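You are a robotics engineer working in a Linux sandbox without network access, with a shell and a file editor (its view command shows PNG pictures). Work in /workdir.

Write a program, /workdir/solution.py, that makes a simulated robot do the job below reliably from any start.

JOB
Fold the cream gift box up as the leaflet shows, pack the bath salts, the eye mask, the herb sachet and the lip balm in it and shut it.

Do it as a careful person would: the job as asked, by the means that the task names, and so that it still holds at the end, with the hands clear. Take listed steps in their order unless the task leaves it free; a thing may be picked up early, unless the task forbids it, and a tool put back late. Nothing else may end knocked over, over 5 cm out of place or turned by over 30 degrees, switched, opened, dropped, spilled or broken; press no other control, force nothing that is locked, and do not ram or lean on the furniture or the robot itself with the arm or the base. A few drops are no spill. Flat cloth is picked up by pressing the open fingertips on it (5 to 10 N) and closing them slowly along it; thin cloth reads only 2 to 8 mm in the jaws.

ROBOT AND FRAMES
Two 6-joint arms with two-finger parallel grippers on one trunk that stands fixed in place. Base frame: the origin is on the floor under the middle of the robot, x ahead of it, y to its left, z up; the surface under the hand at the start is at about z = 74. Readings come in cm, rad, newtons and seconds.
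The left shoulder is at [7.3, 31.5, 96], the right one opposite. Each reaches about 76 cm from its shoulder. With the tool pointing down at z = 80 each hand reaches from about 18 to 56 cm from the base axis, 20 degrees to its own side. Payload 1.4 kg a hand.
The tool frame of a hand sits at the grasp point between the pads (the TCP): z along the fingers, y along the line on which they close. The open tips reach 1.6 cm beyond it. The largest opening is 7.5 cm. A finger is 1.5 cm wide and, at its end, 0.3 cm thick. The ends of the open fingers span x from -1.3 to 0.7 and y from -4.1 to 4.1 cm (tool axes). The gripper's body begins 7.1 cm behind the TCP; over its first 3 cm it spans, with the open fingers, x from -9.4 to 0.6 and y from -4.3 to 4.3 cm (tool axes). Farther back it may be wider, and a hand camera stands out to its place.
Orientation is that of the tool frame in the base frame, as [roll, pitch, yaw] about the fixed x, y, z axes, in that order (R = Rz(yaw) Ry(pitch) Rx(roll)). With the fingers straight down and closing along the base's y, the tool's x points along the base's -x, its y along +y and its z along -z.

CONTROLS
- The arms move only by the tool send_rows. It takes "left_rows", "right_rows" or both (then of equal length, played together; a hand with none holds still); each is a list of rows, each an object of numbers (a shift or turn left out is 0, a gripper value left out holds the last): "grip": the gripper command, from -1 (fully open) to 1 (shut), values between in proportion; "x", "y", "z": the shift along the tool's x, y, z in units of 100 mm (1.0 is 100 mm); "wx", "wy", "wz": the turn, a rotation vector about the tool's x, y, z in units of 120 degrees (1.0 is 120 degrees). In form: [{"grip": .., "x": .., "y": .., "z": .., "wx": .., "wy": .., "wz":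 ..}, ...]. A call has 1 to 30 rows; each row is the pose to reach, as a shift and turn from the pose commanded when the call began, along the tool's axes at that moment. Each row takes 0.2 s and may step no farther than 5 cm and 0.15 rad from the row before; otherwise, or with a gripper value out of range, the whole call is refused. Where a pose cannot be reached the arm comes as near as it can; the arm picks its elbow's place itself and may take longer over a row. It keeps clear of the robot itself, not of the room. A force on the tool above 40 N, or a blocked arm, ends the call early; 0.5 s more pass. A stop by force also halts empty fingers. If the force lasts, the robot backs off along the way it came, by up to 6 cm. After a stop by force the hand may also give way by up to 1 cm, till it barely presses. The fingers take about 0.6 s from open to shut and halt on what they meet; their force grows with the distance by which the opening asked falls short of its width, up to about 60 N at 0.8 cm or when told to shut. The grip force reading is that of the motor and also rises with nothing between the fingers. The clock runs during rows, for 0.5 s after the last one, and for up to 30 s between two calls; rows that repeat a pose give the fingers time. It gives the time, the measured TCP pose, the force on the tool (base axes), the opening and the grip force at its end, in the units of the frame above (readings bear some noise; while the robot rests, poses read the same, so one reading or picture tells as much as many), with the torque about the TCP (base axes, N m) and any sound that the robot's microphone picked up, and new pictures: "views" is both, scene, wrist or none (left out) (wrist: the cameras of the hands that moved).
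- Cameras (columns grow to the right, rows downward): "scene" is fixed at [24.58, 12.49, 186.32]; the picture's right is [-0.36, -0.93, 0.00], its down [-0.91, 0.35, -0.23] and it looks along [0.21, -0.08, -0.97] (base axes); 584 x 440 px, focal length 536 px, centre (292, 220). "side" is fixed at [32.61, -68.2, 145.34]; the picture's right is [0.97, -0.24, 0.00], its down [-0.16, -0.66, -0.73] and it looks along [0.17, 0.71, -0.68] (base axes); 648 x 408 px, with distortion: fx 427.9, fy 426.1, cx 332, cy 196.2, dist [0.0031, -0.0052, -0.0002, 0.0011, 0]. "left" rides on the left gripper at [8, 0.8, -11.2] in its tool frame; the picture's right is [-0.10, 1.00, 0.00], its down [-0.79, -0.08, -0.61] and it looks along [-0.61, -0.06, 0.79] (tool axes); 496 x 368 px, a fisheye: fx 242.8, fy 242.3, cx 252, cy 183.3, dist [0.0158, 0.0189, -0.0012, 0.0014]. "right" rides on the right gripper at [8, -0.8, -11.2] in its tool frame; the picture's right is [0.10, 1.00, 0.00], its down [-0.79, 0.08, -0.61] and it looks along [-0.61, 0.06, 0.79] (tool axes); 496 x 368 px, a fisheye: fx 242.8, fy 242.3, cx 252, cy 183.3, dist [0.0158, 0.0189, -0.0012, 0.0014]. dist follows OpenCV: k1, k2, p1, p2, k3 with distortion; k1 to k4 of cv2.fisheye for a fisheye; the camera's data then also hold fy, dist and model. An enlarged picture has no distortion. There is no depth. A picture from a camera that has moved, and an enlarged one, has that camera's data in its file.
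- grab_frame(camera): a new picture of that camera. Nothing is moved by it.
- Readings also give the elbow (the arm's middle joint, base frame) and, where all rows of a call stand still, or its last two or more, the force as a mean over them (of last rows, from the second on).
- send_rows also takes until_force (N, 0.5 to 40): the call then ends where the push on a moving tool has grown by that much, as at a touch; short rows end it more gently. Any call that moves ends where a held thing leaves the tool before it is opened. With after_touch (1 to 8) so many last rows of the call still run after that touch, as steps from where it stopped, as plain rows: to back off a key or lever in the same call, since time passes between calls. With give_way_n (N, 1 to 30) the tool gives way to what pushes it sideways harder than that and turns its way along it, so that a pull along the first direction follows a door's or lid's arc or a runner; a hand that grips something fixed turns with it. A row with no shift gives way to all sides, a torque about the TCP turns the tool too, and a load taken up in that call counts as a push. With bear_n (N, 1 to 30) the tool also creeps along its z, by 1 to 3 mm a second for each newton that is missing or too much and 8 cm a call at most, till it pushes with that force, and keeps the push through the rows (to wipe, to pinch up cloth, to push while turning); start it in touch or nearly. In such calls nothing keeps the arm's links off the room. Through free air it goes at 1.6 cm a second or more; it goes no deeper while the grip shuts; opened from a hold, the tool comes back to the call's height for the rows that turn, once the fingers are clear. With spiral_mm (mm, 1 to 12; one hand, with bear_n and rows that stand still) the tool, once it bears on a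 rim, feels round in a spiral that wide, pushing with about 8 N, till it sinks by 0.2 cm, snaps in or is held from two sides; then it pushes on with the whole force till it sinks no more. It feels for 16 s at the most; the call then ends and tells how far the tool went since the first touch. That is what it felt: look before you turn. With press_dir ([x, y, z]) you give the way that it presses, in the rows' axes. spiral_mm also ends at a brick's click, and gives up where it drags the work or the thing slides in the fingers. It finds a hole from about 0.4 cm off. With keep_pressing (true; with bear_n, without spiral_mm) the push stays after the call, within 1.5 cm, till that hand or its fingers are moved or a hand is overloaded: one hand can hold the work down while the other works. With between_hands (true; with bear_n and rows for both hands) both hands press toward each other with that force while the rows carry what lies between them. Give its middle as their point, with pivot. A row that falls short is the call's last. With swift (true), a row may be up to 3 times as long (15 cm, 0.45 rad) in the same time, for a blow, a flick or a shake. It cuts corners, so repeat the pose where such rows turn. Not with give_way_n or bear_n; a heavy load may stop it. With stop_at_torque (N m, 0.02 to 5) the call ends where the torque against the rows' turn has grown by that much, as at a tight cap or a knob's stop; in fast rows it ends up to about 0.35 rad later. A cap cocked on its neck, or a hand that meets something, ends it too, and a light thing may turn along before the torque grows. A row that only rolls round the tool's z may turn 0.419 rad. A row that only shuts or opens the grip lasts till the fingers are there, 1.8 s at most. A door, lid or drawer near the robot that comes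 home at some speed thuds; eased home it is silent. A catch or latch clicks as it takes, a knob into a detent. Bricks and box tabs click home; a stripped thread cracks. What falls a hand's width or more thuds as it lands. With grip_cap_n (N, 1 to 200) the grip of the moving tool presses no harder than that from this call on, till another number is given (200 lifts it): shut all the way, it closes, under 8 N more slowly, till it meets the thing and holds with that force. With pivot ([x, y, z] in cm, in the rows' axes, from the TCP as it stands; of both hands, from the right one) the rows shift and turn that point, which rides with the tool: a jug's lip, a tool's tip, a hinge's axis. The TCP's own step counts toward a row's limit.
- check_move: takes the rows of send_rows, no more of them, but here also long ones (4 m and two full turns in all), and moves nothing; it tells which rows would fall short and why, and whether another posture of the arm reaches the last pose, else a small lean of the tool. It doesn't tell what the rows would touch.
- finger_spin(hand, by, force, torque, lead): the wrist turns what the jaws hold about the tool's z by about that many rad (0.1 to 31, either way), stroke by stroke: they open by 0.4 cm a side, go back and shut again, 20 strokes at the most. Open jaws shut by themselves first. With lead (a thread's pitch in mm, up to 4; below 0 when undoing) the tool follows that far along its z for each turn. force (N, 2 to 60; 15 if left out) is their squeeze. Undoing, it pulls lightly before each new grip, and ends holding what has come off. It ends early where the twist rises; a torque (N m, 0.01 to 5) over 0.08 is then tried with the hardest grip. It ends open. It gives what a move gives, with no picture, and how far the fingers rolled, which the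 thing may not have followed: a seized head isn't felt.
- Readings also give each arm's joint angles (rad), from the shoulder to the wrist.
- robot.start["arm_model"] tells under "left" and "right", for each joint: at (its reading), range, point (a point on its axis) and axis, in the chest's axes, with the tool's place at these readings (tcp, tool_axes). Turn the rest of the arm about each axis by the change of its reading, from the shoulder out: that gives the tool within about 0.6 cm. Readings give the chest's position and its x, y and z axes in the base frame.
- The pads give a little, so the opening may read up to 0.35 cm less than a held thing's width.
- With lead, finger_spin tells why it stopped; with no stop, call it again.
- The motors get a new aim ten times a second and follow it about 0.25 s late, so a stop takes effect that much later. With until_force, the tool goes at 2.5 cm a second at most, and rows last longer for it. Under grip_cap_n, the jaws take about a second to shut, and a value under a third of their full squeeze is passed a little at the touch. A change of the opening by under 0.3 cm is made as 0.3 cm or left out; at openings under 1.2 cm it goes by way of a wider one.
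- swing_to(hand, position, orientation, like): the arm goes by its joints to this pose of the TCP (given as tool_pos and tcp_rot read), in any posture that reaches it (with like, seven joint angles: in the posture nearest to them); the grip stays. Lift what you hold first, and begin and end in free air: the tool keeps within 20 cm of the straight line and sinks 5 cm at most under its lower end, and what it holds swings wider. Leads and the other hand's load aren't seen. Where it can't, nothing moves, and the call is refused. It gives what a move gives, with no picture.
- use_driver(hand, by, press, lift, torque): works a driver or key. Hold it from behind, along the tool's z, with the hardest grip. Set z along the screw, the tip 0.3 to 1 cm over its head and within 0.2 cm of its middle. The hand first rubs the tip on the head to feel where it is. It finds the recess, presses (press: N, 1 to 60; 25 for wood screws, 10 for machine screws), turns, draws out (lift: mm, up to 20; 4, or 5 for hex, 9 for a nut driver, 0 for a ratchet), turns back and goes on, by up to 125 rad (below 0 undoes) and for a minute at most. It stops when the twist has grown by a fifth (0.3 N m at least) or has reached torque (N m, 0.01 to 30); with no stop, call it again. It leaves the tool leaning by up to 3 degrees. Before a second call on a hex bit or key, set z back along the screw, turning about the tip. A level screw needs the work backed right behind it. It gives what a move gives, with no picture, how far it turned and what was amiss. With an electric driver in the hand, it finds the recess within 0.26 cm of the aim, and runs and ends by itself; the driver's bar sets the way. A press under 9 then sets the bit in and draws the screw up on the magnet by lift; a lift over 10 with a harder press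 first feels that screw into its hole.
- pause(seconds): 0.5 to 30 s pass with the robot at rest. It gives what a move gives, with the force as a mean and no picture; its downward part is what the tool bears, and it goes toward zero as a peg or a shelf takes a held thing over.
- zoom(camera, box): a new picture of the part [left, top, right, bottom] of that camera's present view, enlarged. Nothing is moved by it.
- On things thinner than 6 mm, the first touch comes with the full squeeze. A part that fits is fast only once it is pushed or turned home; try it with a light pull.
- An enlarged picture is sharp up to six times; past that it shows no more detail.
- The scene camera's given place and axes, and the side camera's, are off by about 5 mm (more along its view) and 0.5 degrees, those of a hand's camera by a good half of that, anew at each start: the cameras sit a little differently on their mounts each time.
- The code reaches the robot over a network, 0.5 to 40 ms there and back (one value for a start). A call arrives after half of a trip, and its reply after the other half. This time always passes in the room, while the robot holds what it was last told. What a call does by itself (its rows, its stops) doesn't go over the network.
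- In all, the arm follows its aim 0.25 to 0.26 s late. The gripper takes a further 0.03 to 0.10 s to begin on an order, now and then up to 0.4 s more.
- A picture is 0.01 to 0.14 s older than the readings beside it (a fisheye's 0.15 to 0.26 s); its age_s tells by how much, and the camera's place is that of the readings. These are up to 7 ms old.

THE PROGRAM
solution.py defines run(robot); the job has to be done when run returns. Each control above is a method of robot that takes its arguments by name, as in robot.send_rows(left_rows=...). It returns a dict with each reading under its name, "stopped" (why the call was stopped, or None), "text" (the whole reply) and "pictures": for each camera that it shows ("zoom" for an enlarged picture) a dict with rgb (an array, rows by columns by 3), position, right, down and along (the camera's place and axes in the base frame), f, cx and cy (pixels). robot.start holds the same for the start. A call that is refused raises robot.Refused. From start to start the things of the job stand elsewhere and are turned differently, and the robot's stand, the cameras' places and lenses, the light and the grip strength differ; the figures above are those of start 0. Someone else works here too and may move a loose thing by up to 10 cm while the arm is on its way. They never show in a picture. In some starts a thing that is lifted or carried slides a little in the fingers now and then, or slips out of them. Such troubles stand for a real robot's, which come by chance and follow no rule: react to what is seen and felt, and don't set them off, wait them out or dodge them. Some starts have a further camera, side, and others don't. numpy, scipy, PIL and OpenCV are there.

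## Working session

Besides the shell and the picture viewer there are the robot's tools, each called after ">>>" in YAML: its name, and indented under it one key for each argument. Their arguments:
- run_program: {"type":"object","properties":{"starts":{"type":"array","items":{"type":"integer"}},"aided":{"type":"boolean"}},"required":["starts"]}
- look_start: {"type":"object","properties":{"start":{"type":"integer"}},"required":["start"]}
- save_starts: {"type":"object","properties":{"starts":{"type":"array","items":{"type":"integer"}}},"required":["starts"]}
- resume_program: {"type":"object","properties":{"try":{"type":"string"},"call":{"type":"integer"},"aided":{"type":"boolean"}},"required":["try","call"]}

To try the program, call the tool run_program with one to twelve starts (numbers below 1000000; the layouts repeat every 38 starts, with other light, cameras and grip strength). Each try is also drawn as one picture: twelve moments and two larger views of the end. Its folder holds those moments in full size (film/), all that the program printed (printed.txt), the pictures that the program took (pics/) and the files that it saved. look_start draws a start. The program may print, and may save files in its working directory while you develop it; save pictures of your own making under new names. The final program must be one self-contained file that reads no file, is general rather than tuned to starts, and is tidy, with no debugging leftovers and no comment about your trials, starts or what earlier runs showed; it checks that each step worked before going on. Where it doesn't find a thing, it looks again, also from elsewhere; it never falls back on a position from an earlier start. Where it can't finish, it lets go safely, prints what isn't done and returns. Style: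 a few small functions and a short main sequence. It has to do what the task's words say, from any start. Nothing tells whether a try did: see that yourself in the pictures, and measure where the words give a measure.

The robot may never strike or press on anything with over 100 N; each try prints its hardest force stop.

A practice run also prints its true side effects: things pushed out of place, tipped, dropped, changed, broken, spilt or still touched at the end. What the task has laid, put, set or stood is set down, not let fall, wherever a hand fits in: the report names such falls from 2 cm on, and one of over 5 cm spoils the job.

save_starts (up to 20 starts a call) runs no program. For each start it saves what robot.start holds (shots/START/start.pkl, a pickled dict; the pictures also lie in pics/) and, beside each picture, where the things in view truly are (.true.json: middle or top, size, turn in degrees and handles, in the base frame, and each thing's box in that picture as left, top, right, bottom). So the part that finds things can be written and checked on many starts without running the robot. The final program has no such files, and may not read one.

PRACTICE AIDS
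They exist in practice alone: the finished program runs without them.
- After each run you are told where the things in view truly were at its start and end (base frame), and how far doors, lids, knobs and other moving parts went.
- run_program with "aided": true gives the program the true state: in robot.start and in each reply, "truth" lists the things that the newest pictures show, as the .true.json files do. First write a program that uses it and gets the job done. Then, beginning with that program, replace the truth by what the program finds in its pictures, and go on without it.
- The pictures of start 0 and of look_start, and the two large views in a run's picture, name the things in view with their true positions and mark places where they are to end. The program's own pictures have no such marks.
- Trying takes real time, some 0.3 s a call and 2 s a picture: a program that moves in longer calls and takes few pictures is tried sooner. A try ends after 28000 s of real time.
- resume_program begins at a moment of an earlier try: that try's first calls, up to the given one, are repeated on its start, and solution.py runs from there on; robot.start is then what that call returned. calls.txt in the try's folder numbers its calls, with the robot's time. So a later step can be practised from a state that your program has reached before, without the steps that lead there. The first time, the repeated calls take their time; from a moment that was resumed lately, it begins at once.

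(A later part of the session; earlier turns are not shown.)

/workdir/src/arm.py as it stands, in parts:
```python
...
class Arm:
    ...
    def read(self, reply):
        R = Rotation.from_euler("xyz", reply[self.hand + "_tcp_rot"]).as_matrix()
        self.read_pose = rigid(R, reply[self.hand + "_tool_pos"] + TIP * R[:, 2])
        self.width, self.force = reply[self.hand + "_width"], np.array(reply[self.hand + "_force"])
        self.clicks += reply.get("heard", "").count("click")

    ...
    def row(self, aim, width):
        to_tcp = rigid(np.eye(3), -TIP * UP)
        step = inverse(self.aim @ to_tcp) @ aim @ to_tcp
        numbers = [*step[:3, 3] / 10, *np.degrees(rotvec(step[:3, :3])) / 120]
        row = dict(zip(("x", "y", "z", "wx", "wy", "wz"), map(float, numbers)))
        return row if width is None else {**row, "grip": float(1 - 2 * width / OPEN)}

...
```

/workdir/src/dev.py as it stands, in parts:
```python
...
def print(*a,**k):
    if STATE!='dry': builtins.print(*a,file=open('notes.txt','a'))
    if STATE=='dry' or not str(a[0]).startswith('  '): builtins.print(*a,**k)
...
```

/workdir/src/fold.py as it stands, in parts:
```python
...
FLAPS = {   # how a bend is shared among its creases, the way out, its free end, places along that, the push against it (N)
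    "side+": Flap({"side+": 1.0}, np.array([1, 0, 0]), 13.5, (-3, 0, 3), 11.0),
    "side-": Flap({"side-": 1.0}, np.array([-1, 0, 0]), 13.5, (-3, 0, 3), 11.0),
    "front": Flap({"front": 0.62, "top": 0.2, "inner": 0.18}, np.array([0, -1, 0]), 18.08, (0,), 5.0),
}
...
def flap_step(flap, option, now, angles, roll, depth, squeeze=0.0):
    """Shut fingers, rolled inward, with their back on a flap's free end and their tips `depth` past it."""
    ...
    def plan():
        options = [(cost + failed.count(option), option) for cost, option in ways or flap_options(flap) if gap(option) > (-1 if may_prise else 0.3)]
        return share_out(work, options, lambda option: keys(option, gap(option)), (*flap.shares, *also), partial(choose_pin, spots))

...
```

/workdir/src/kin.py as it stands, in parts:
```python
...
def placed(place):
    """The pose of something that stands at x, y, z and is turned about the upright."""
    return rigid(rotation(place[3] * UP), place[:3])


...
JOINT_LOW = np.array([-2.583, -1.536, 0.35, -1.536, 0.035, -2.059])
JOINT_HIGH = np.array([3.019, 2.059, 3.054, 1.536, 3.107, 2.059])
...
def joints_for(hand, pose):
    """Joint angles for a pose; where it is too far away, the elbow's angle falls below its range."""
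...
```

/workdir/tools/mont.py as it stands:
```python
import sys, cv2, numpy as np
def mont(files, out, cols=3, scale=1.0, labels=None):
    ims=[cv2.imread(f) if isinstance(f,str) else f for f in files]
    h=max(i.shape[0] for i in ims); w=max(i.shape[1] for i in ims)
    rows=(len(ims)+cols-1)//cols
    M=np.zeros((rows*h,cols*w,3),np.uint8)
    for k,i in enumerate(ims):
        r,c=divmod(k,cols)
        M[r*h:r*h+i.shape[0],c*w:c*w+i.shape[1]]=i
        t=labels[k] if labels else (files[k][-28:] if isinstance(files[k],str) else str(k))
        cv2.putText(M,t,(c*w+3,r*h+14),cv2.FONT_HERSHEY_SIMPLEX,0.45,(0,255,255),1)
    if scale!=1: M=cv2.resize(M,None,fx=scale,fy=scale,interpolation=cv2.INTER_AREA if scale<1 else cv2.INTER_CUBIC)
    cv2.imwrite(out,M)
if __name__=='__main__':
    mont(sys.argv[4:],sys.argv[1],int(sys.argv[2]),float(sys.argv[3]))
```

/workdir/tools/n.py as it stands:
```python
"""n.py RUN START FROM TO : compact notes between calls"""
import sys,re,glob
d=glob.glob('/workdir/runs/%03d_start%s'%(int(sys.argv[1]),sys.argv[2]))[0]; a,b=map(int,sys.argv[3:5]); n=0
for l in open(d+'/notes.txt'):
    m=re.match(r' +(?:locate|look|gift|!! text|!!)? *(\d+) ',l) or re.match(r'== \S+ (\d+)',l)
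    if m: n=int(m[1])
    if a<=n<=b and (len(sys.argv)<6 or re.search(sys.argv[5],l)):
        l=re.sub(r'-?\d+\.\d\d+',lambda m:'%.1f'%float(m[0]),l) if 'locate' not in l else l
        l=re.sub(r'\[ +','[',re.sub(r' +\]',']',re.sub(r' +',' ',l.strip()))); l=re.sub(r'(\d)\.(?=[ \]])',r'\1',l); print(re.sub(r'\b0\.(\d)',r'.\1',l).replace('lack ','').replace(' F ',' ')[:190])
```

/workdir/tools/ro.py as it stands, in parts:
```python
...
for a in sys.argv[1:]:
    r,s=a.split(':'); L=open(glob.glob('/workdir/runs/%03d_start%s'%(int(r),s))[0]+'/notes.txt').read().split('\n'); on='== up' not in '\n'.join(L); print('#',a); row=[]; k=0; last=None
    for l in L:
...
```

```bash
cd /workdir; python3 tools/n.py 92 46 385 470 | cut -c1-150; cat src/body.py
```

```text
locate 386 [.99, .96] moved .0 left [-.24 .24 .25] off .9 -.1 .1
388 23>23 2>1 64>63 | s 82 82 e 88 85 w 4.3 [6.3 -16.5 4.3] [.0 .1 .0] [-.2 1.1 -0]
389 32>28 2>1 65>68 | s 82 82 e 88 85 w 4.3 [6.4 -14.7 5.0] [-.1 .2 -.0] [0 -.7 .3]
390 41>35 3>2 66>72 | s 82 82 e 88 85 w 4.3 [6.4 -13.6 5.5] [-.1 .1 .0] [-0 -.7 .8]
391 50>46 3>3 67>74 | s 82 82 e 88 85 w 4.3 [6.5 -12.4 6.0] [-.2 -.1 -.1] [-0 -.6 1.2]
392 58>55 3>3 68>74 | s 82 82 e 88 85 w 4.3 [6.4 -11.2 6.4] [-.1 -.2 -.3] [-0 -.6 1.4]
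393 67>62 4>4 69>77 | s 82 82 e 88 85 w 4.3 [6.5 -10.1 6.5] [-.2 -.2 -.4] [0 -.6 1.6]
394 76>65 4>5 70>83 | s 82 82 e 88 85 w 4.3 [6.4 -8.7 6.5] [-.1 -.5 -.5] [0 -.6 1.9]
395 81>78 3>2 78>66 | s 82 82 e 88 87 w 3.1 [6.3 -7.5 7.1] [-.0 -.1 -1.5] [0 -1.3 2]
396 88>91 4>2 79>63 | s 82 81 e 91 91 w 3.5 [6.4 -6.0 7.3] [-.1 -.8 -2.0] [-0 -1.7 2.2]
397 86>91 4>2 87>63 | s 82 81 e 91 91 w 3.5 [6.4 -6.0 7.2] [-.1 -1.0 -2.1] [0 -1.8 2.1]
398 85>87 5>1 95>68 | s 82 81 e 89 89 w 3.5 [6.3 -6.1 7.2] [-.0 -1.0 -2.3] [-0 -0 4.5]
399 85>84 5>1 95>72 | s 82 81 e 88 88 w 3.5 [6.2 -6.4 7.1] [.1 -.8 -2.3] [0 1.2 7.2]
400 85>55 6>8 100>104 | s 82 83 e 88 84 w 3.5 [6.3 -8.8 6] [-.0 1.5 -1.4] [0 1.9 10]
401 85>55 6>8 100>104 | s 82 83 e 88 84 w 3.5 [6.4 -8.8 6.0] [-.1 1.5 -1.4] [0 -.8 10.7]
402 85>58 8>8 104>104 | s 82 83 e 91 88 w 3.5 [6.4 -8.6 6.1] [-.1 1.2 -1.6] [0 -2.9 11.9]
403 85>58 8>8 104>104 | s 83 83 e 92 88 w 3.5 [6.4 -8.6 6.1] [-.1 1.1 -1.7] [-0 -3.9 12.8]
404 85>61 14>8 108>104 | s 83 84 e 95 92 w 3.5 [6.4 -8.2 6.2] [-.1 .8 -2.1] [-0 -4.6 14.3]
405 85>61 14>8 108>104 | s 83 84 e 95 92 w 3.5 [6.4 -8.3 6.2] [-.1 .8 -2.1] [0 -4.5 15.1]
406 85>63 19>8 112>104 | s 84 84 e 98 95 w 3.5 [6.4 -8.0 6.3] [-.1 .4 -2.5] [0 -4.4 16.4]
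407 85>63 19>8 112>104 | s 84 84 e 98 95 w 3.5 [6.4 -8 6.3] [-.1 .4 -2.5] [0 -3.8 17.1]
408 85>58 24>9 117>112 | s 90 90 e 95 90 w 3.5 [6.4 -8.4 6.0] [-.1 .6 -2.5] [-0 -3.3 18.2]
409 85>59 24>9 117>112 | s 90 90 e 95 90 w 3.5 [6.4 -8.4 6.0] [-.1 .6 -2.5] [-0 -3.2 18.5]
410 85>59 30>9 121>112 | s 90 90 e 96 92 w 3.5 [6.4 -8.3 6.1] [-.1 .3 -2.9] [-0 -3.1 19]
411 85>59 30>9 121>112 | s 90 90 e 97 92 w 3.5 [6.4 -8.3 6.1] [-.1 .3 -2.9] [-0 -2.7 19.2]
locate 416 [.98, .97] moved .1 left [-.1 -.32 -.36] off .9 -.2 -.7 top=30(1)
locate 416 [.98, .97] moved .0 left [-.01 -0 -.09] off .9 -.1 -.7 top=30(1) inner=43(66)
look 416 expected f=60 top=30 inner=70 | off .9 -.1 -.7 f=44(46) top=30(1) inner=43(66)
plan 1.2 at [34.2 -12.3 191.3] left (4, 1, -25) pin [0 2.5] [.0 .2 1.0] [1 -.1 -0] 1.4s
locate 422 [.99, .95] moved .0 right [-.13 .12 .13] off .9 -.1 -.7 top=30(1) inner=40(66)
locate 429 [.95, .97] moved .1 left [.2 .17 .07] off .9 -.1 -.8 top=30(1) inner=40(66)
433 45>46 30>1 40>66 | s 82 83 e 88 85 w 4.1 [-3.9 -13.8 5.7] [-.1 -0 .3] [-.3 1 -.3]
434 53>56 30>2 42>71 | s 82 83 e 88 85 w 4.1 [-3.9 -11.7 6.1] [-.1 -.1 .1] [0 -.7 .3]
435 60>64 31>2 43>72 | s 82 83 e 88 85 w 4.1 [-3.9 -10.6 6.2] [-.1 -.1 .1] [-0 -.7 .6]
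436 68>71 31>2 45>75 | s 82 82 e 88 86 w 4.1 [-3.9 -9.5 6.1] [-.1 -.2 .0] [0 -.7 .8]
437 76>77 32>3 46>77 | s 82 82 e 88 87 w 4.1 [-3.9 -8.2 6.0] [-.1 -.5 -.1] [0 -.9 1.1]
438 78>76 22>4 57>80 | s 82 82 e 88 87 w 3.5 [-4.0 -8.1 5.8] [.1 -.1 -.0] [0 -1.1 1.1]
439 79>77 13>4 67>81 | s 82 82 e 88 87 w 3.5 [-3.9 -7.8 5.7] [-.1 -.1 .1] [0 -1.2 1.2]
440 81>78 3>4 78>82 | s 82 82 e 88 87 w 3.5 [-3.9 -7.5 5.5] [-.1 -.1 .1] [-0 -1.4 1.2]
441 88>85 4>4 79>83 | s 82 82 e 89 89 w 3.6 [-3.9 -6.7 5.4] [-.1 -.1 -.1] [-0 -1.8 1.4]
442 86>88 4>4 87>84 | s 82 82 e 89 89 w 3.6 [-3.9 -6.5 5.3] [-.1 -.5 -.3] [-0 -1.8 1.4]
443 85>83 5>6 95>102 | s 82 82 e 89 89 w 3.6 [-4.0 -7.0 4.8] [-.0 -.2 .1] [-0 -0 4.5]
444 85>85 6>6 100>103 | s 83 83 e 91 91 w 3.6 [-4.0 -6.7 4.8] [.0 -.5 -.1] [-0 .6 5.1]
445 85>86 8>7 104>111 | s 84 84 e 89 89 w 3.6 [-4.1 -6.9 4.4] [.1 -.5 .0] [-0 1.8 6]
446 85>90 14>9 108>127 | s 86 86 e 90 90 w 3.6 [-4.2 -7.2 3.6] [.1 -.3 .5] [-0 2.7 6.7]
447 85>90 19>11 112>128 | s 86 86 e 90 90 w 3.6 [-4.2 -7.0 3.5] [.2 -.6 .3] [0 2.8 7.3]
448 85>90 24>13 117>128 | s 86 86 e 90 90 w 3.6 [-4.2 -6.9 3.2] [.2 -.9 .3] [0 3.5 7.9]
449 85>90 24>14 117>128 | s 86 86 e 90 90 w 3.6 [-4.3 -7.0 3.2] [.3 -.8 .3] [0 4.9 7.8]
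450 85>90 30>17 121>128 | s 86 86 e 90 90 w 3.6 [-4.3 -7.0 3.2] [.3 -.9 .1] [0 5.8 8.1]
451 85>90 30>20 121>128 | s 86 86 e 90 90 w 3.6 [-4.4 -7.1 3.1] [.4 -.9 .1] [0 6.7 8.1]
453 90>91 77>57 102>122 90>90 90>90 88>88 88>88 | s 88 88 e 90 90 w .8 [-4.1 -7.1 2.8] [.1 -.3 -.4] [-.7 4.9 22.3]
454 90>90 77>58 102>112 90>90 90>90 88>88 88>88 | s 88 88 e 90 90 w 1.5 [-4.1 -6.9 2.7] [.1 -.6 -.3] [.1 1.5 20.4]
455 90>90 77>62 102>117 90>90 90>90 88>88 88>88 | s 88 88 e 90 90 w .9 [-4.1 -7.1 2.7] [.1 -.3 -.3] [-.2 1.3 22.6]
456 90>89 77>62 102>106 90>90 90>90 88>88 88>88 | s 88 88 e 90 90 w 1.6 [-4.1 -6.8 2.7] [.1 -.6 -.3] [-.1 .9 21.6]
457 90>90 77>66 102>114 90>90 90>90 88>88 88>88 | s 88 88 e 90 90 w .9 [-4.1 -7.1 2.6] [.1 -.3 -.3] [0 1.3 22.4]
458 90>89 77>65 102>104 90>90 90>90 88>88 88>88 | s 88 88 e 90 90 w 1.6 [-4.1 -6.8 2.7] [.1 -.6 -.3] [.3 1.7 21.3]
459 90>90 77>69 102>111 90>90 90>90 88>88 88>88 | s 88 88 e 90 90 w .9 [-4.1 -7.1 2.6] [.1 -.3 -.2] [-.4 2.6 23.3]
460 90>89 77>76 102>94 90>90 90>90 88>88 88>88 | s 88 88 e 90 90 w 1.6 [-4.1 -6.8 2.6] [.1 -.6 -.2] [.3 2.4 23.3]
461 90>90 77>72 102>108 90>90 90>90 88>88 88>88 | s 88 88 e 90 90 w .9 [-4.1 -7.1 2.5] [.1 -.3 -.1] [-.7 4.2 25]
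462 90>90 77>70 102>108 90>90 90>90 88>88 88>88 | s 88 88 e 90 90 w 1.6 [-4.1 -6.8 2.6] [.1 -.7 -.2] [.7 2.3 24.5]
463 90>90 77>72 102>108 90>90 90>90 88>88 88>88 | s 88 88 e 90 90 w .9 [-4.1 -7.1 2.5] [.1 -.3 -.1] [-1.1 3.8 25.1]
!! 464 heard click, click
!! text 464 ['heard: click, click']
464 90>90 77>83 102>96 90>90 90>90 88>89 88>89 | s 89 89 e 90 90 w 1.6 [-4.1 -6.8 2.4] [.1 -.7 .0] [0 2.3 23.7]
locate 468 [.95, .97] moved .1 left [-.04 -.18 -.33] off .9 -.1 -.6 top=77(83) inner=102(96)
look 468 expected | off .9 -.1 -.6 top=77(83) inner=102(96)
== front 468 t=951
== real 1618 cpu 273 [34.2 -12.3 191.4] off .9 -.1 -.6 top=77(83) inner=102(96) | f=89 top=83 s+=89 fE+=90 inner=96 s-=89 fE-=90 bE+=87 bE-=90 wing+=1
plan 3.4 at [37 -8 175.0] left ('side+', -1, -30, 1, 33) pin [0 9.9] [.1 .6 .8] [1 -.2 -0] 6.3s
plan 4.2 at [34 -12 175.0] left ('side+', -1, -30, 1, 33) pin [-2.5 9.9] [.1 .6 .8] [1 -.2 -0] 3.9s
plan 3.5 at [34 -8 175.0] left ('side+', -1, -30, 1, 33) pin [-2.5 9.9] [-.1 .4 .9] [.2 -.9 .4] 4.3s


# ---------------------------------------------------------------- keeping clear; bulk is told as balls: x, y, z, radius

def beads(a, b, count):
    return np.linspace(a, b, count).tolist()


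FINGER = np.array(beads([0.2, 0.3, -1.6, 0.4], [-1.6, 0.3, -1.6, 0.4], 3)
                  + beads([0.0, 0.5, -3.0, 0.6], [-2.8, 0.5, -3.0, 0.6], 3)
                  + beads([-0.3, 0.9, -4.8, 0.9], [-4.2, 0.9, -4.8, 0.9], 4)
                  + beads([-0.6, 1.2, -7.0, 1.3], [-8.2, 1.2, -7.2, 1.3], 5))
PALM = np.array([[x, y, -9.8, 1.9] for x in (-1.2, -4.4, -7.6) for y in (-2.7, 0, 2.7)]
                + beads([-4.4, 0, -13.0, 3.5], [-4.4, 0, -16.0, 3.5], 2)
                + beads([0.5, 0, -13.0, 1.2], [5.5, 0, -13.2, 1.2], 3) + [[8.6, 0, -13.6, 2.2]])
UNFIT = 12.0
LINKS = 10          # how many of an arm's balls lie behind its wrist
TRUNK_FRONT, TRUNK_TOP = 15.8, 86.0
PANEL_GAPS = np.array([cv2.distanceTransform(1 - mask, cv2.DIST_L2, 5) / 10 for mask in PANEL_MASKS])


def hand_balls(pose, width):
    finger = FINGER + [0, width / 2, 0, 0]
    balls = np.vstack([finger, finger * [1, -1, 1, 1], PALM])
    return np.column_stack([carry(pose, balls[:, :3]), balls[:, 3]])


def arm_balls(hand, q, width):
    """The fingers first, then the rest of the hand, then the links up to the shoulder."""
    pose, (_, shoulder, elbow, fore, wrist, _), axes = forward(hand, q)
    links = [[*wrist, 4.0], [*(wrist + 5.0 * SIDE[hand] * axes[4]), 4.6], *beads([*fore, 4.8], [*(elbow + 3 * UP), 6.4], 6),
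             *beads([*elbow, 5.0], [*shoulder, 5.0], 5)[1:]]
    return np.vstack([hand_balls(pose, width), links])


def gap_between(a, b):
    return (cdist(a[:, :3], b[:, :3]) - a[:, 3:] - b[:, 3]).min(initial=np.inf)


def gaps_to_ledge(balls, facing, front, top):
    """For the table or the trunk, whose front faces along x (1) or against it (-1)."""
    return np.hypot(np.maximum(facing * (balls[:, 0] - front), 0), np.maximum(balls[:, 2] - top, 0)) - balls[:, 3]


def gaps_to_panels(balls, poses):
    local = (balls[:, :3] - poses[:, None, :3, 3]) @ poses[:, :3, :3]
    cell = np.clip((local[..., :2] + 35) * 10, 0, 699).astype(int)
    beside = PANEL_GAPS[np.arange(len(poses))[:, None] % len(PANELS), cell[..., 1], cell[..., 0]] + np.maximum(local[..., 1] - 35, 0)
    return np.hypot(beside, np.maximum(np.abs(local[..., 2] - CARD / 2) - CARD / 2, 0)) - balls[:, 3]


def penalty(gap, least, enough):
    """Nothing with room enough, 1 at the least gap, and soon more than UNFIT below that."""
    short = max(0.0, (enough - gap) / (enough - least))
    return short ** 2 + 100 * max(0.0, short - 1)


def cheapest(options, cost):
    """Of (cost so far, option) pairs, the one that is cheapest with its further cost(option, budget); and that sum."""
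    best, lowest = None, np.inf
    for so_far, option in sorted(options, key=lambda pair: pair[0]):
        if so_far >= lowest:
            break
        total = so_far + cost(option, lowest - so_far)
        if total < lowest:
            best, lowest = option, total
    return best, lowest
```

```bash
cd /workdir; sed -n 1,200p src/kin.py | grep -n -E "JOINT_|def |TIP" ; cat tools/dry.py | head -70; cat tools/t6.py | head -30; grep -E "^==|look|plan" runs/092_start39/notes.txt | sed -n 1,40p | cut -c1-170
```

```text
18:def unit(v):
23:def cross(a, b):
27:def rotation(vector):
31:def rotvec(R):
35:def turn(axis, degrees):
39:def heading(degrees):
43:def rigid(R, t):
49:def placed(place):
54:def nudge(six):
58:def inverse(T):
62:def carry(T, points):
66:def shifted(T, by):
70:def at_height(T, z):
74:def between(A, B, part):
79:def apart(A, B):
84:def frame(z, x):
91:def lean(towards, tilt, camera):
99:TIP = 1.6
101:JOINT_LOW = np.array([-2.583, -1.536, 0.35, -1.536, 0.035, -2.059])
102:JOINT_HIGH = np.array([3.019, 2.059, 3.054, 1.536, 3.107, 2.059])
105:def forward(hand, q):
110:    def along(pitch):
120:    pose = rigid(frame(z * mirror, x * mirror), (wrist + (16.63 + TIP) * z + 4.4 * x) * mirror)
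125:def joints_for(hand, pose):
129:    wrist = pose[:3, 3] * mirror - (16.63 + TIP) * z - 4.4 * x - ARM_BASE
145:def joint_margin(hand, pose):
148:    return float(np.minimum(q - JOINT_LOW, JOINT_HIGH - q).min())
151:def jacobian(hand, q):
157:def wrench(force, arm=(0, 0, 0)):
import os,sys,json,pickle,glob
sys.path.insert(0,'/workdir/tools')
from fake import Fake
from mont import mont
for _f in os.environ.get('MODS','kin model cam est see arm body plan watch fold place pack').split()+['dev']:
    exec(compile(open(f'/workdir/src/{_f}.py').read(),f'/workdir/src/{_f}.py','exec'),globals())
STATE='dry'
Arm.q=property(lambda s: s.wanted if hasattr(s,'wanted') else joints_for(s.hand,s.read_pose))
"""t6.py START... : dry run of the whole job with an ideal robot and ideal outcomes"""
exec(open('/workdir/tools/dry.py').read())
exec(open('/workdir/src/m1.py').read())
from multiprocessing import Pool
import io,contextlib
OUT={('back','lid','flap'):None}
def look(w,arm=None,away=False):
    if away: park(w,arm)
    e,w.expected=w.expected,{}
    if e.get('flap',0)>50 and e['back']<80: e=dict(flap=62,back=16,lid=28)
    elif 'lid' in e and len(e)==3 and e['back']<80: e=dict(back=36,lid=25,flap=8)
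    for k,v in e.items(): w.belief.assume(k,v,1)
read_box=locate=lambda w,v:0; hand_view=box_view=fit_fingertips=lambda *a:None; find_in_hand=lambda v,n,h:h
def seek_gifts(w,names):
    T={t['name']:t for c in('scene','left','right') for t in json.load(open(f'/workdir/shots/{w.s}/pics/000_{c}.true.json'))['things']}; w.robot.T.update(T)
    for n in names: w.gifts[n]=w.true_gift(n)
def see_gift(w,v,name): return 0
_pick=pick
def pick(w,arm,name,held,width): w.robot.r.thing=width; return _pick(w,arm,name,held,width)
_put=put_in
def put_in(w,arm,name,held,target): _put(w,arm,name,held,target); w.gifts[name]=np.array([*carry(w.belief.box,target[:3,3]),w.belief['box'][3]]); w.robot.r.thing=3
_roll=roll_over
def roll_over(w,arm,steps): _roll(w,arm,steps); w.expected=LATCHED
def one(s):
  with contextlib.redirect_stdout(io.StringIO()) as o:
    w=Dev(Fake(int(s))); w.s=s; w.verbose=False; t=time.time()
    for n,f in TODO:
        try: print(n); f(w)
        except Trouble as e: print('TROUBLE',n,e,w.belief['box'][[0,1,3]]*[1,1,57.3]); pickle.dump(w.state(),open(f'/tmp/dry{s}.pkl','wb')); break
        if n=='survey': print('START',s,(w.belief['box'][[0,1,3]]*[1,1,57.3]).round(),'edge',round(w.edge))
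== survey 0 t=0
== ready 29 t=53
  plan 1.7 at [ 40.   -12.   158.15] right (3, 1, 12) pin [5.5 0. ] [ 0.37 -0.01  0.93] [-0. -1. -0.] 2.0s
  look 42 expected  | off 0.3 0.8 0.5 
  plan 2.3 at [ 41.33 -10.63 161.47] right (3, 1, 12) pin [ 5.5 -0. ] [ 0.22 -0.3   0.93] [-0.8 -0.6 -0. ] 4.2s
  plan 1.1 at [ 41.6  -10.82 161.72] right (3, 1, 24) pin stay 0.6s
  look 99 expected s-=81 | off 0.5 0.4 0.1 s-=82(82)
  plan 0.9 at [ 41.75 -10.95 162.07] right ('side-', 0, -15, 1, 42) pin [10.65  0.  ] [0.36 0.12 0.93] [ 0.3 -1.  -0. ] 0.6s
  look 126 expected s-=82 s+=17 | off 0.6 0.5 -0.4 s+=20(20) wing+=0(6) s-=81(80)
  plan 3.1 at [ 42.01 -10.51 160.65] left (0, 1, 12) pin [-3.   2.5] [-0.02  0.64  0.77] [ 0.7  0.6 -0.5] 19.0s
  look 160 expected s+=81 | off 0.5 0.5 0.4 s+=80(81) wing+=0(6)
== sides 160 t=269
  plan 0.9 at [ 42.01 -10.41 160.38] right (1, 30, 0, 155) pin [  0.  -15.5] [0.2  0.07 0.98] [ 0.9  0.3 -0.2] 1.3s
  look 188 expected s+=84 bE+=82 | off 0.7 0.1 0.9 bE+=80(79) s+=77(77)
  plan -0.9 at [ 43.07 -10.47 163.87] right (1, 0, 0, 155) pin stay 1.4s
  look 205 expected s-=84 bE-=82 | off 0.5 0.0 0.0 bE-=75(89) s-=65(66)
  plan 0.5 at [ 42.04  -8.59 155.02] right (1, 0, -10, 155) pin [  4.  -15.5] [0.19 0.09 0.98] [ 0.9  0.4 -0.2] 0.9s
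  look 231 expected s-=84 bE-=82 | off 0.4 -0.0 0.1 bE-=82(88) s-=75(74)
  plan 5.1 at [ 37.   -12.   190.01] left (-1, 0, 20, 115) pin [-4. 23.] [0.01 0.21 0.98] [ 0.1  1.  -0.2] 0.2s
  plan 6.6 at [ 37.   -16.   175.01] right (-1, 15, -10, 115) pin [  4.  -15.5] [ 0.35 -0.12  0.93] [0.3 0.9 0. ] 1.3s
  plan 4.0 at [ 37.    -8.   175.01] left (-1, 30, 20, 145) pin [-4. 23.] [-0.04  0.2   0.98] [-0.2  1.  -0.2] 0.2s
  plan 4.4 at [ 37.   -12.   205.02] left (-1, 0, 10, 115) pin [-4. 23.] [0.07 0.2  0.98] [ 0.3  0.9 -0.2] 0.2s
  plan 2.6 at [ 34.   -12.   175.01] right (-1, 15, -10, 155) pin [ 4. -4.] [ 0.35 -0.12  0.93] [ 0.4 -0.9 -0.3] 2.4s
  look 247 expected  | off 0.4 0.2 0.1 
  plan 2.8 at [ 34.45 -12.31 173.14] right (-1, 15, -10, 155) pin [ 4. -4.] [ 0.36 -0.11  0.93] [ 0.4 -0.9 -0.3] 2.1s
  look 273 expected s-=84 fE-=82 | off 0.3 0.0 0.1 s-=68(68) fE-=91(69)
  plan 1.2 at [ 36.47 -14.88 191.11] right (-1, 15, 0, 155) pin [ -4.  -15.5] [-0.15 -0.49  0.86] [ 1.  -0.3 -0. ] 3.5s
  look 300 expected s+=84 fE+=82 | off 0.3 -0.0 -0.1 s+=81(82) fE+=89(88)
== ears 300 t=573
  plan 2.1 at [ 37.   -12.   190.01] right ('side+', 0, 15, -1, 42) pin [ 0.   -9.91] [-0.41 -0.49  0.77] [-0.5 -0.6 -0.6] 6.2s
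  look 316 expected  | off 0.0 -0.1 0.4 
  plan 2.0 at [ 36.84 -11.82 188.39] right ('side+', 0, 15, -1, 42) pin [ 0.   -9.91] [-0.23 -0.29  0.93] [0.6 0.7 0.4] 6.6s
  look 344 expected s+=81 f=17 | off -0.0 0.2 -0.3 s+=81(81) f=22(20)
  plan 0.2 at [ 36.86 -11.19 187.69] left (0, -1, 0) pin [-0.  -2.5] [0.16 0.13 0.98] [ 0.6 -0.8  0. ] 0.5s
  look 371 expected f=45 | off 0.0 0.2 -0.2 f=48(47) s-=77(72)
== up 371 t=726
  plan 1.8 at [ 36.93 -11.25 187.83] right (-1, -2, 30, 22, 118) pin stay 7.0s
  look 389 expected f=42 top=2 inner=61 | off 0.1 0.1 0.1 inner=63(64) top=2(1) f=44(42)
  plan 1.6 at [ 37.21 -11.37 187.14] left (-6.3, -1, 25) pin [0. 0.] [0.28 0.25 0.93] [ 0.7 -0.8 -0. ] 0.7s
  look 428 expected f=60 top=30 inner=70 | off 0.1 0.2 0.2 inner=100(82) top=30(4) f=85(82) s-=75(82) fE-=71(88)
```

```bash
cd /workdir; cat > /tmp/a.py <<'E'
exec(open('/workdir/tools/dry.py').read())
flap=FLAPS['front']
for place in ((37,-12,175),(37,-12,190),(34,-12,190),(37,-16,205),(34,-20,190),(42,-12,175),(42,-12,190),(42,-20,190),(37,-20,175),(37,-4,175)):
    box=placed([place[0],place[1],74,np.radians(place[2])]); print(place)
    for opt in ((5,1,-25),(-5,-1,25),(5,1,-10),(-5,-1,10)):
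        out=[]
        for roll in (-15,-35,-45,-55):
            st=flap_step(flap,opt,dict(inner=64),dict(front=75,top=3,inner=80),roll,1.8)
            q=joints_for('left',box@st.pose); m=np.minimum(q-JOINT_LOW,JOINT_HIGH-q); out.append(f'{m.min():5.2f}j{m.argmin()}')
        print('  ',opt,*out)
E
python3 /tmp/a.py
```

```text
(37, -12, 175)
   (5, 1, -25) -0.26j5 -0.19j5 -0.12j5 -0.03j5
   (-5, -1, 25)  0.09j3  0.42j3  0.54j3  0.51j4
   (5, 1, -10) -0.33j5 -0.32j5 -0.28j5 -0.20j5
   (-5, -1, 10)  0.55j3  0.92j3  0.77j4  0.61j4
(37, -12, 190)
   (5, 1, -25)  0.05j5  0.09j5  0.13j5  0.19j5
   (-5, -1, 25)  0.45j3  0.81j4  0.68j4  0.55j4
   (5, 1, -10) -0.02j5 -0.01j5  0.03j5  0.09j5
   (-5, -1, 10)  0.75j3  1.01j4  0.89j4  0.77j4
(34, -12, 190)
   (5, 1, -25)  0.12j5  0.15j5  0.18j5  0.23j5
   (-5, -1, 25)  0.56j3  0.81j4  0.69j4  0.57j4
   (5, 1, -10)  0.03j5  0.05j5  0.08j5  0.13j5
   (-5, -1, 10)  0.82j3  1.03j4  0.90j2  0.78j2
(37, -16, 205)
   (5, 1, -25)  0.44j5  0.44j5  0.45j5  0.45j5
   (-5, -1, 25)  0.71j3  0.86j5  0.84j5  0.79j4
   (5, 1, -10)  0.35j5  0.36j5  0.37j5  0.39j5
   (-5, -1, 10)  0.74j5  0.73j5  0.72j5  0.69j5
(34, -20, 190)
   (5, 1, -25)  0.21j5  0.23j5  0.26j5  0.30j5
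   (-5, -1, 25)  0.40j3  0.84j4  0.74j4  0.64j4
   (5, 1, -10)  0.13j5  0.15j5  0.18j5  0.23j5
   (-5, -1, 10)  0.68j3  0.96j5  0.93j5  0.88j5
(42, -12, 175)
   (5, 1, -25) -0.34j5 -0.26j5 -0.18j5 -0.08j5
   (-5, -1, 25) -0.38j3  0.05j3  0.22j3  0.30j3
   (5, 1, -10) -0.41j5 -0.39j5 -0.34j5 -0.26j5
   (-5, -1, 10)  0.35j3  0.73j3  0.75j4  0.59j4
(42, -12, 190)
   (5, 1, -25) -0.04j5  0.02j5  0.07j5  0.14j5
   (-5, -1, 25)  0.20j3  0.69j3  0.67j4  0.54j4
   (5, 1, -10) -0.10j5 -0.08j5 -0.04j5  0.03j5
   (-5, -1, 10)  0.60j3  0.99j4  0.86j4  0.73j4
(42, -20, 190)
   (5, 1, -25)  0.06j5  0.11j5  0.15j5  0.21j5
   (-5, -1, 25) -0.36j2  0.51j2  0.70j4  0.59j4
   (5, 1, -10)  0.00j5  0.03j5  0.07j5  0.13j5
   (-5, -1, 10)  0.26j2  1.00j2  0.93j4  0.82j4
(37, -20, 175)
   (5, 1, -25) -0.16j5 -0.09j5 -0.03j5  0.06j5
   (-5, -1, 25) -0.40j2  0.21j2  0.51j2  0.52j4
   (5, 1, -10) -0.22j5 -0.19j5 -0.14j5 -0.07j5
   (-5, -1, 10)  0.32j3  0.87j3  0.81j4  0.67j4
(37, -4, 175)
   (5, 1, -25) -0.40j5 -0.33j5 -0.26j5 -0.16j5
   (-5, -1, 25)  0.26j3  0.43j3  0.47j3  0.46j3
   (5, 1, -10) -0.48j5 -0.49j5 -0.47j5 -0.40j5
   (-5, -1, 10)  0.64j3  0.89j3  0.74j4  0.57j4
```

```bash
cd /workdir; cat > tools/kn.py <<'E'
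"""kn.py RUN:START... : the kneading in short"""
import sys,re,glob
for a in sys.argv[1:]:
    r,s=a.split(':'); L=open(glob.glob('/workdir/runs/%03d_start%s'%(int(r),s))[0]+'/notes.txt').read().split('\n'); row=[]
    for l in L:
        m=re.match(r'\s+(\d+) 90>(\S+) 77>(\S+) 102>(\S+).* w (\S+) \[(.*?)\] lack \[(.*?)\] F \[(.*?)\]',l)
        if m:
            p=[float(x) for x in m[6].split()]; F=[float(x) for x in m[8].split()]
            row.append(('%s y%.1f z%.1f: '%(m[1],p[1],p[2]) if not row else '')+'%s/%s'%m.group(3,4)); last='f%s y%.1f z%.1f F%.0f'%(m[2],p[1],p[2],F[2])
        elif l.startswith('  !!') and 'heard' in l and 'click' in l and 'text' not in l: row.append('click'*l.count('click'))
        elif l.startswith('  plan'): plan=l
        elif l.startswith('  look') and row: print(a,re.sub(r'.*\] ','',plan.split(' pin')[0]),' '.join(row),last); row=[]
E
python3 tools/kn.py 92:39 92:41 92:46 92:48 92:65 $(ls -d runs/08[0-9]_start* runs/09[01]_start* | sed -E 's/runs\/0*([0-9]+)_start/\1:/') 2>/dev/null | cut -c1-230
```

```text
92:39 left (-6.3, -1, 25) 538 y-7.5 z2.5: 58/122 69/110 70/110 clickclick 81/99 f90 y-7.7 z2.4 F21
92:41 left (5, 1, -25) 400 y-7.3 z2.4: 58/121 58/111 62/118 62/107 66/114 68/101 70/110 74/96 72/108 70/108 73/108 70/108 72/108 70/108 f90 y-7.0 z2.3 F24
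92:41 left (-5, -1, 25) 513 y-7.2 z1.7: 59/121 clickclick 80/99 f90 y-7.4 z1.5 F20
92:46 left (4, 1, -25) 453 y-7.1 z2.8: 57/122 58/112 62/117 62/106 66/114 65/104 69/111 76/94 72/108 70/108 72/108 clickclick 83/96 f90 y-6.8 z2.4 F24
92:48 left (-6.3, -1, 20) 343 y-7.4 z1.3: 59/120 69/110 70/110 clickclick 81/98 f90 y-7.5 z1.1 F22
92:65 left (5, 1, -25) 488 y-7.3 z2.1: 59/120 61/109 73/108 70/108 72/108 70/109 74/107 clickclick 82/97 f90 y-7.1 z2.0 F23
84:38 left (-6.3, -1, 20) 400 y-7.4 z1.4: 59/120 71/108 72/108 clickclick 82/97 f90 y-7.6 z1.4 F23
84:40 left (-4, -1, 25) 402 y-7.4 z3.0: 58/121 clickclick 80/100 f90 y-7.6 z2.4 F20
84:47 left (-6.3, -1, 25) 411 y-7.8 z2.4: 58/121 65/114 66/114 clickclick 80/100 f90 y-8.0 z2.3 F20
84:49 left (-6.3, -1, 25) 364 y-7.0 z4.0: 50/123 41/119 54/123 72/100 69/111 clickclick 82/98 f90 y-7.6 z3.3 F20
84:56 left (-6.3, -1, 25) 375 y-9.8 z3.2: 6/108 5/108 5/109 5/109 5/109 5/109 5/110 5/110 5/110 5/110 5/110 5/110 5/110 5/110 f42 y-10.0 z3.0 F28
84:56 left (-5, -1, 25) 421 y-7.1 z1.8: 5/137 4/134 6/136 5/134 6/136 5/133 6/135 4/133 6/135 5/132 6/134 4/132 6/134 4/131 f1 y-7.9 z1.6 F22
84:56 left (-4, -1, 25) 462 y-8.0 z1.9: 13/155 8/155 12/155 7/154 11/155 7/155 12/155 7/155 11/155 7/154 11/155 6/154 10/155 6/154 f6 y-8.3 z2.3 F24
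84:56 left (-5, -1, 20) 505 y-8.0 z0.8: 26/154 25/154 25/154 22/154 25/154 22/154 12/125 9/128 12/126 11/125 14/124 9/127 12/125 8/128 f-0 y-8.2 z0.6 F22
84:56 left (-4, -1, 20) 547 y-7.9 z0.8: 13/126 9/126 13/126 11/125 14/125 11/125 15/126 12/124 15/125 11/125 15/125 11/125 14/125 10/126 f-0 y-8.0 z0.6 F22
84:56 left (-6.3, -1, 20) 588 y-7.2 z0.5: 14/121 8/125 12/109 11/93 11/93 11/93 11/93 11/93 11/93 11/93 11/93 11/93 11/93 11/93 f4 y-7.8 z0.5 F24
84:56 left (-6.3, -1, 25) 631 y-7.7 z1.6: 13/127 11/125 13/125 13/124 14/124 13/124 14/124 11/125 12/125 10/126 12/125 10/126 12/125 12/125 f-0 y-8.1 z1.3 F21
84:56 left (-5, -1, 25) 671 y-7.6 z1.6: 15/126 14/125 15/126 14/124 15/126 14/125 15/126 14/124 15/125 14/123 15/125 14/124 15/126 14/124 f4 y-8.3 z1.6 F22
84:56 left (-4, -1, 25) 715 y-7.6 z2.1: 14/124 14/123 15/125 14/123 15/125 14/123 15/125 14/123 15/125 14/123 15/125 14/123 15/124 14/123 f4 y-8.3 z2.2 F24
84:57 left (5, 1, -25) 354 y-7.1 z2.8: 58/122 60/109 64/116 69/100 72/108 69/109 73/107 70/108 72/108 70/109 72/108 70/108 73/108 clickclick 82/97 f90 y-6.9 z2.4 F24
```

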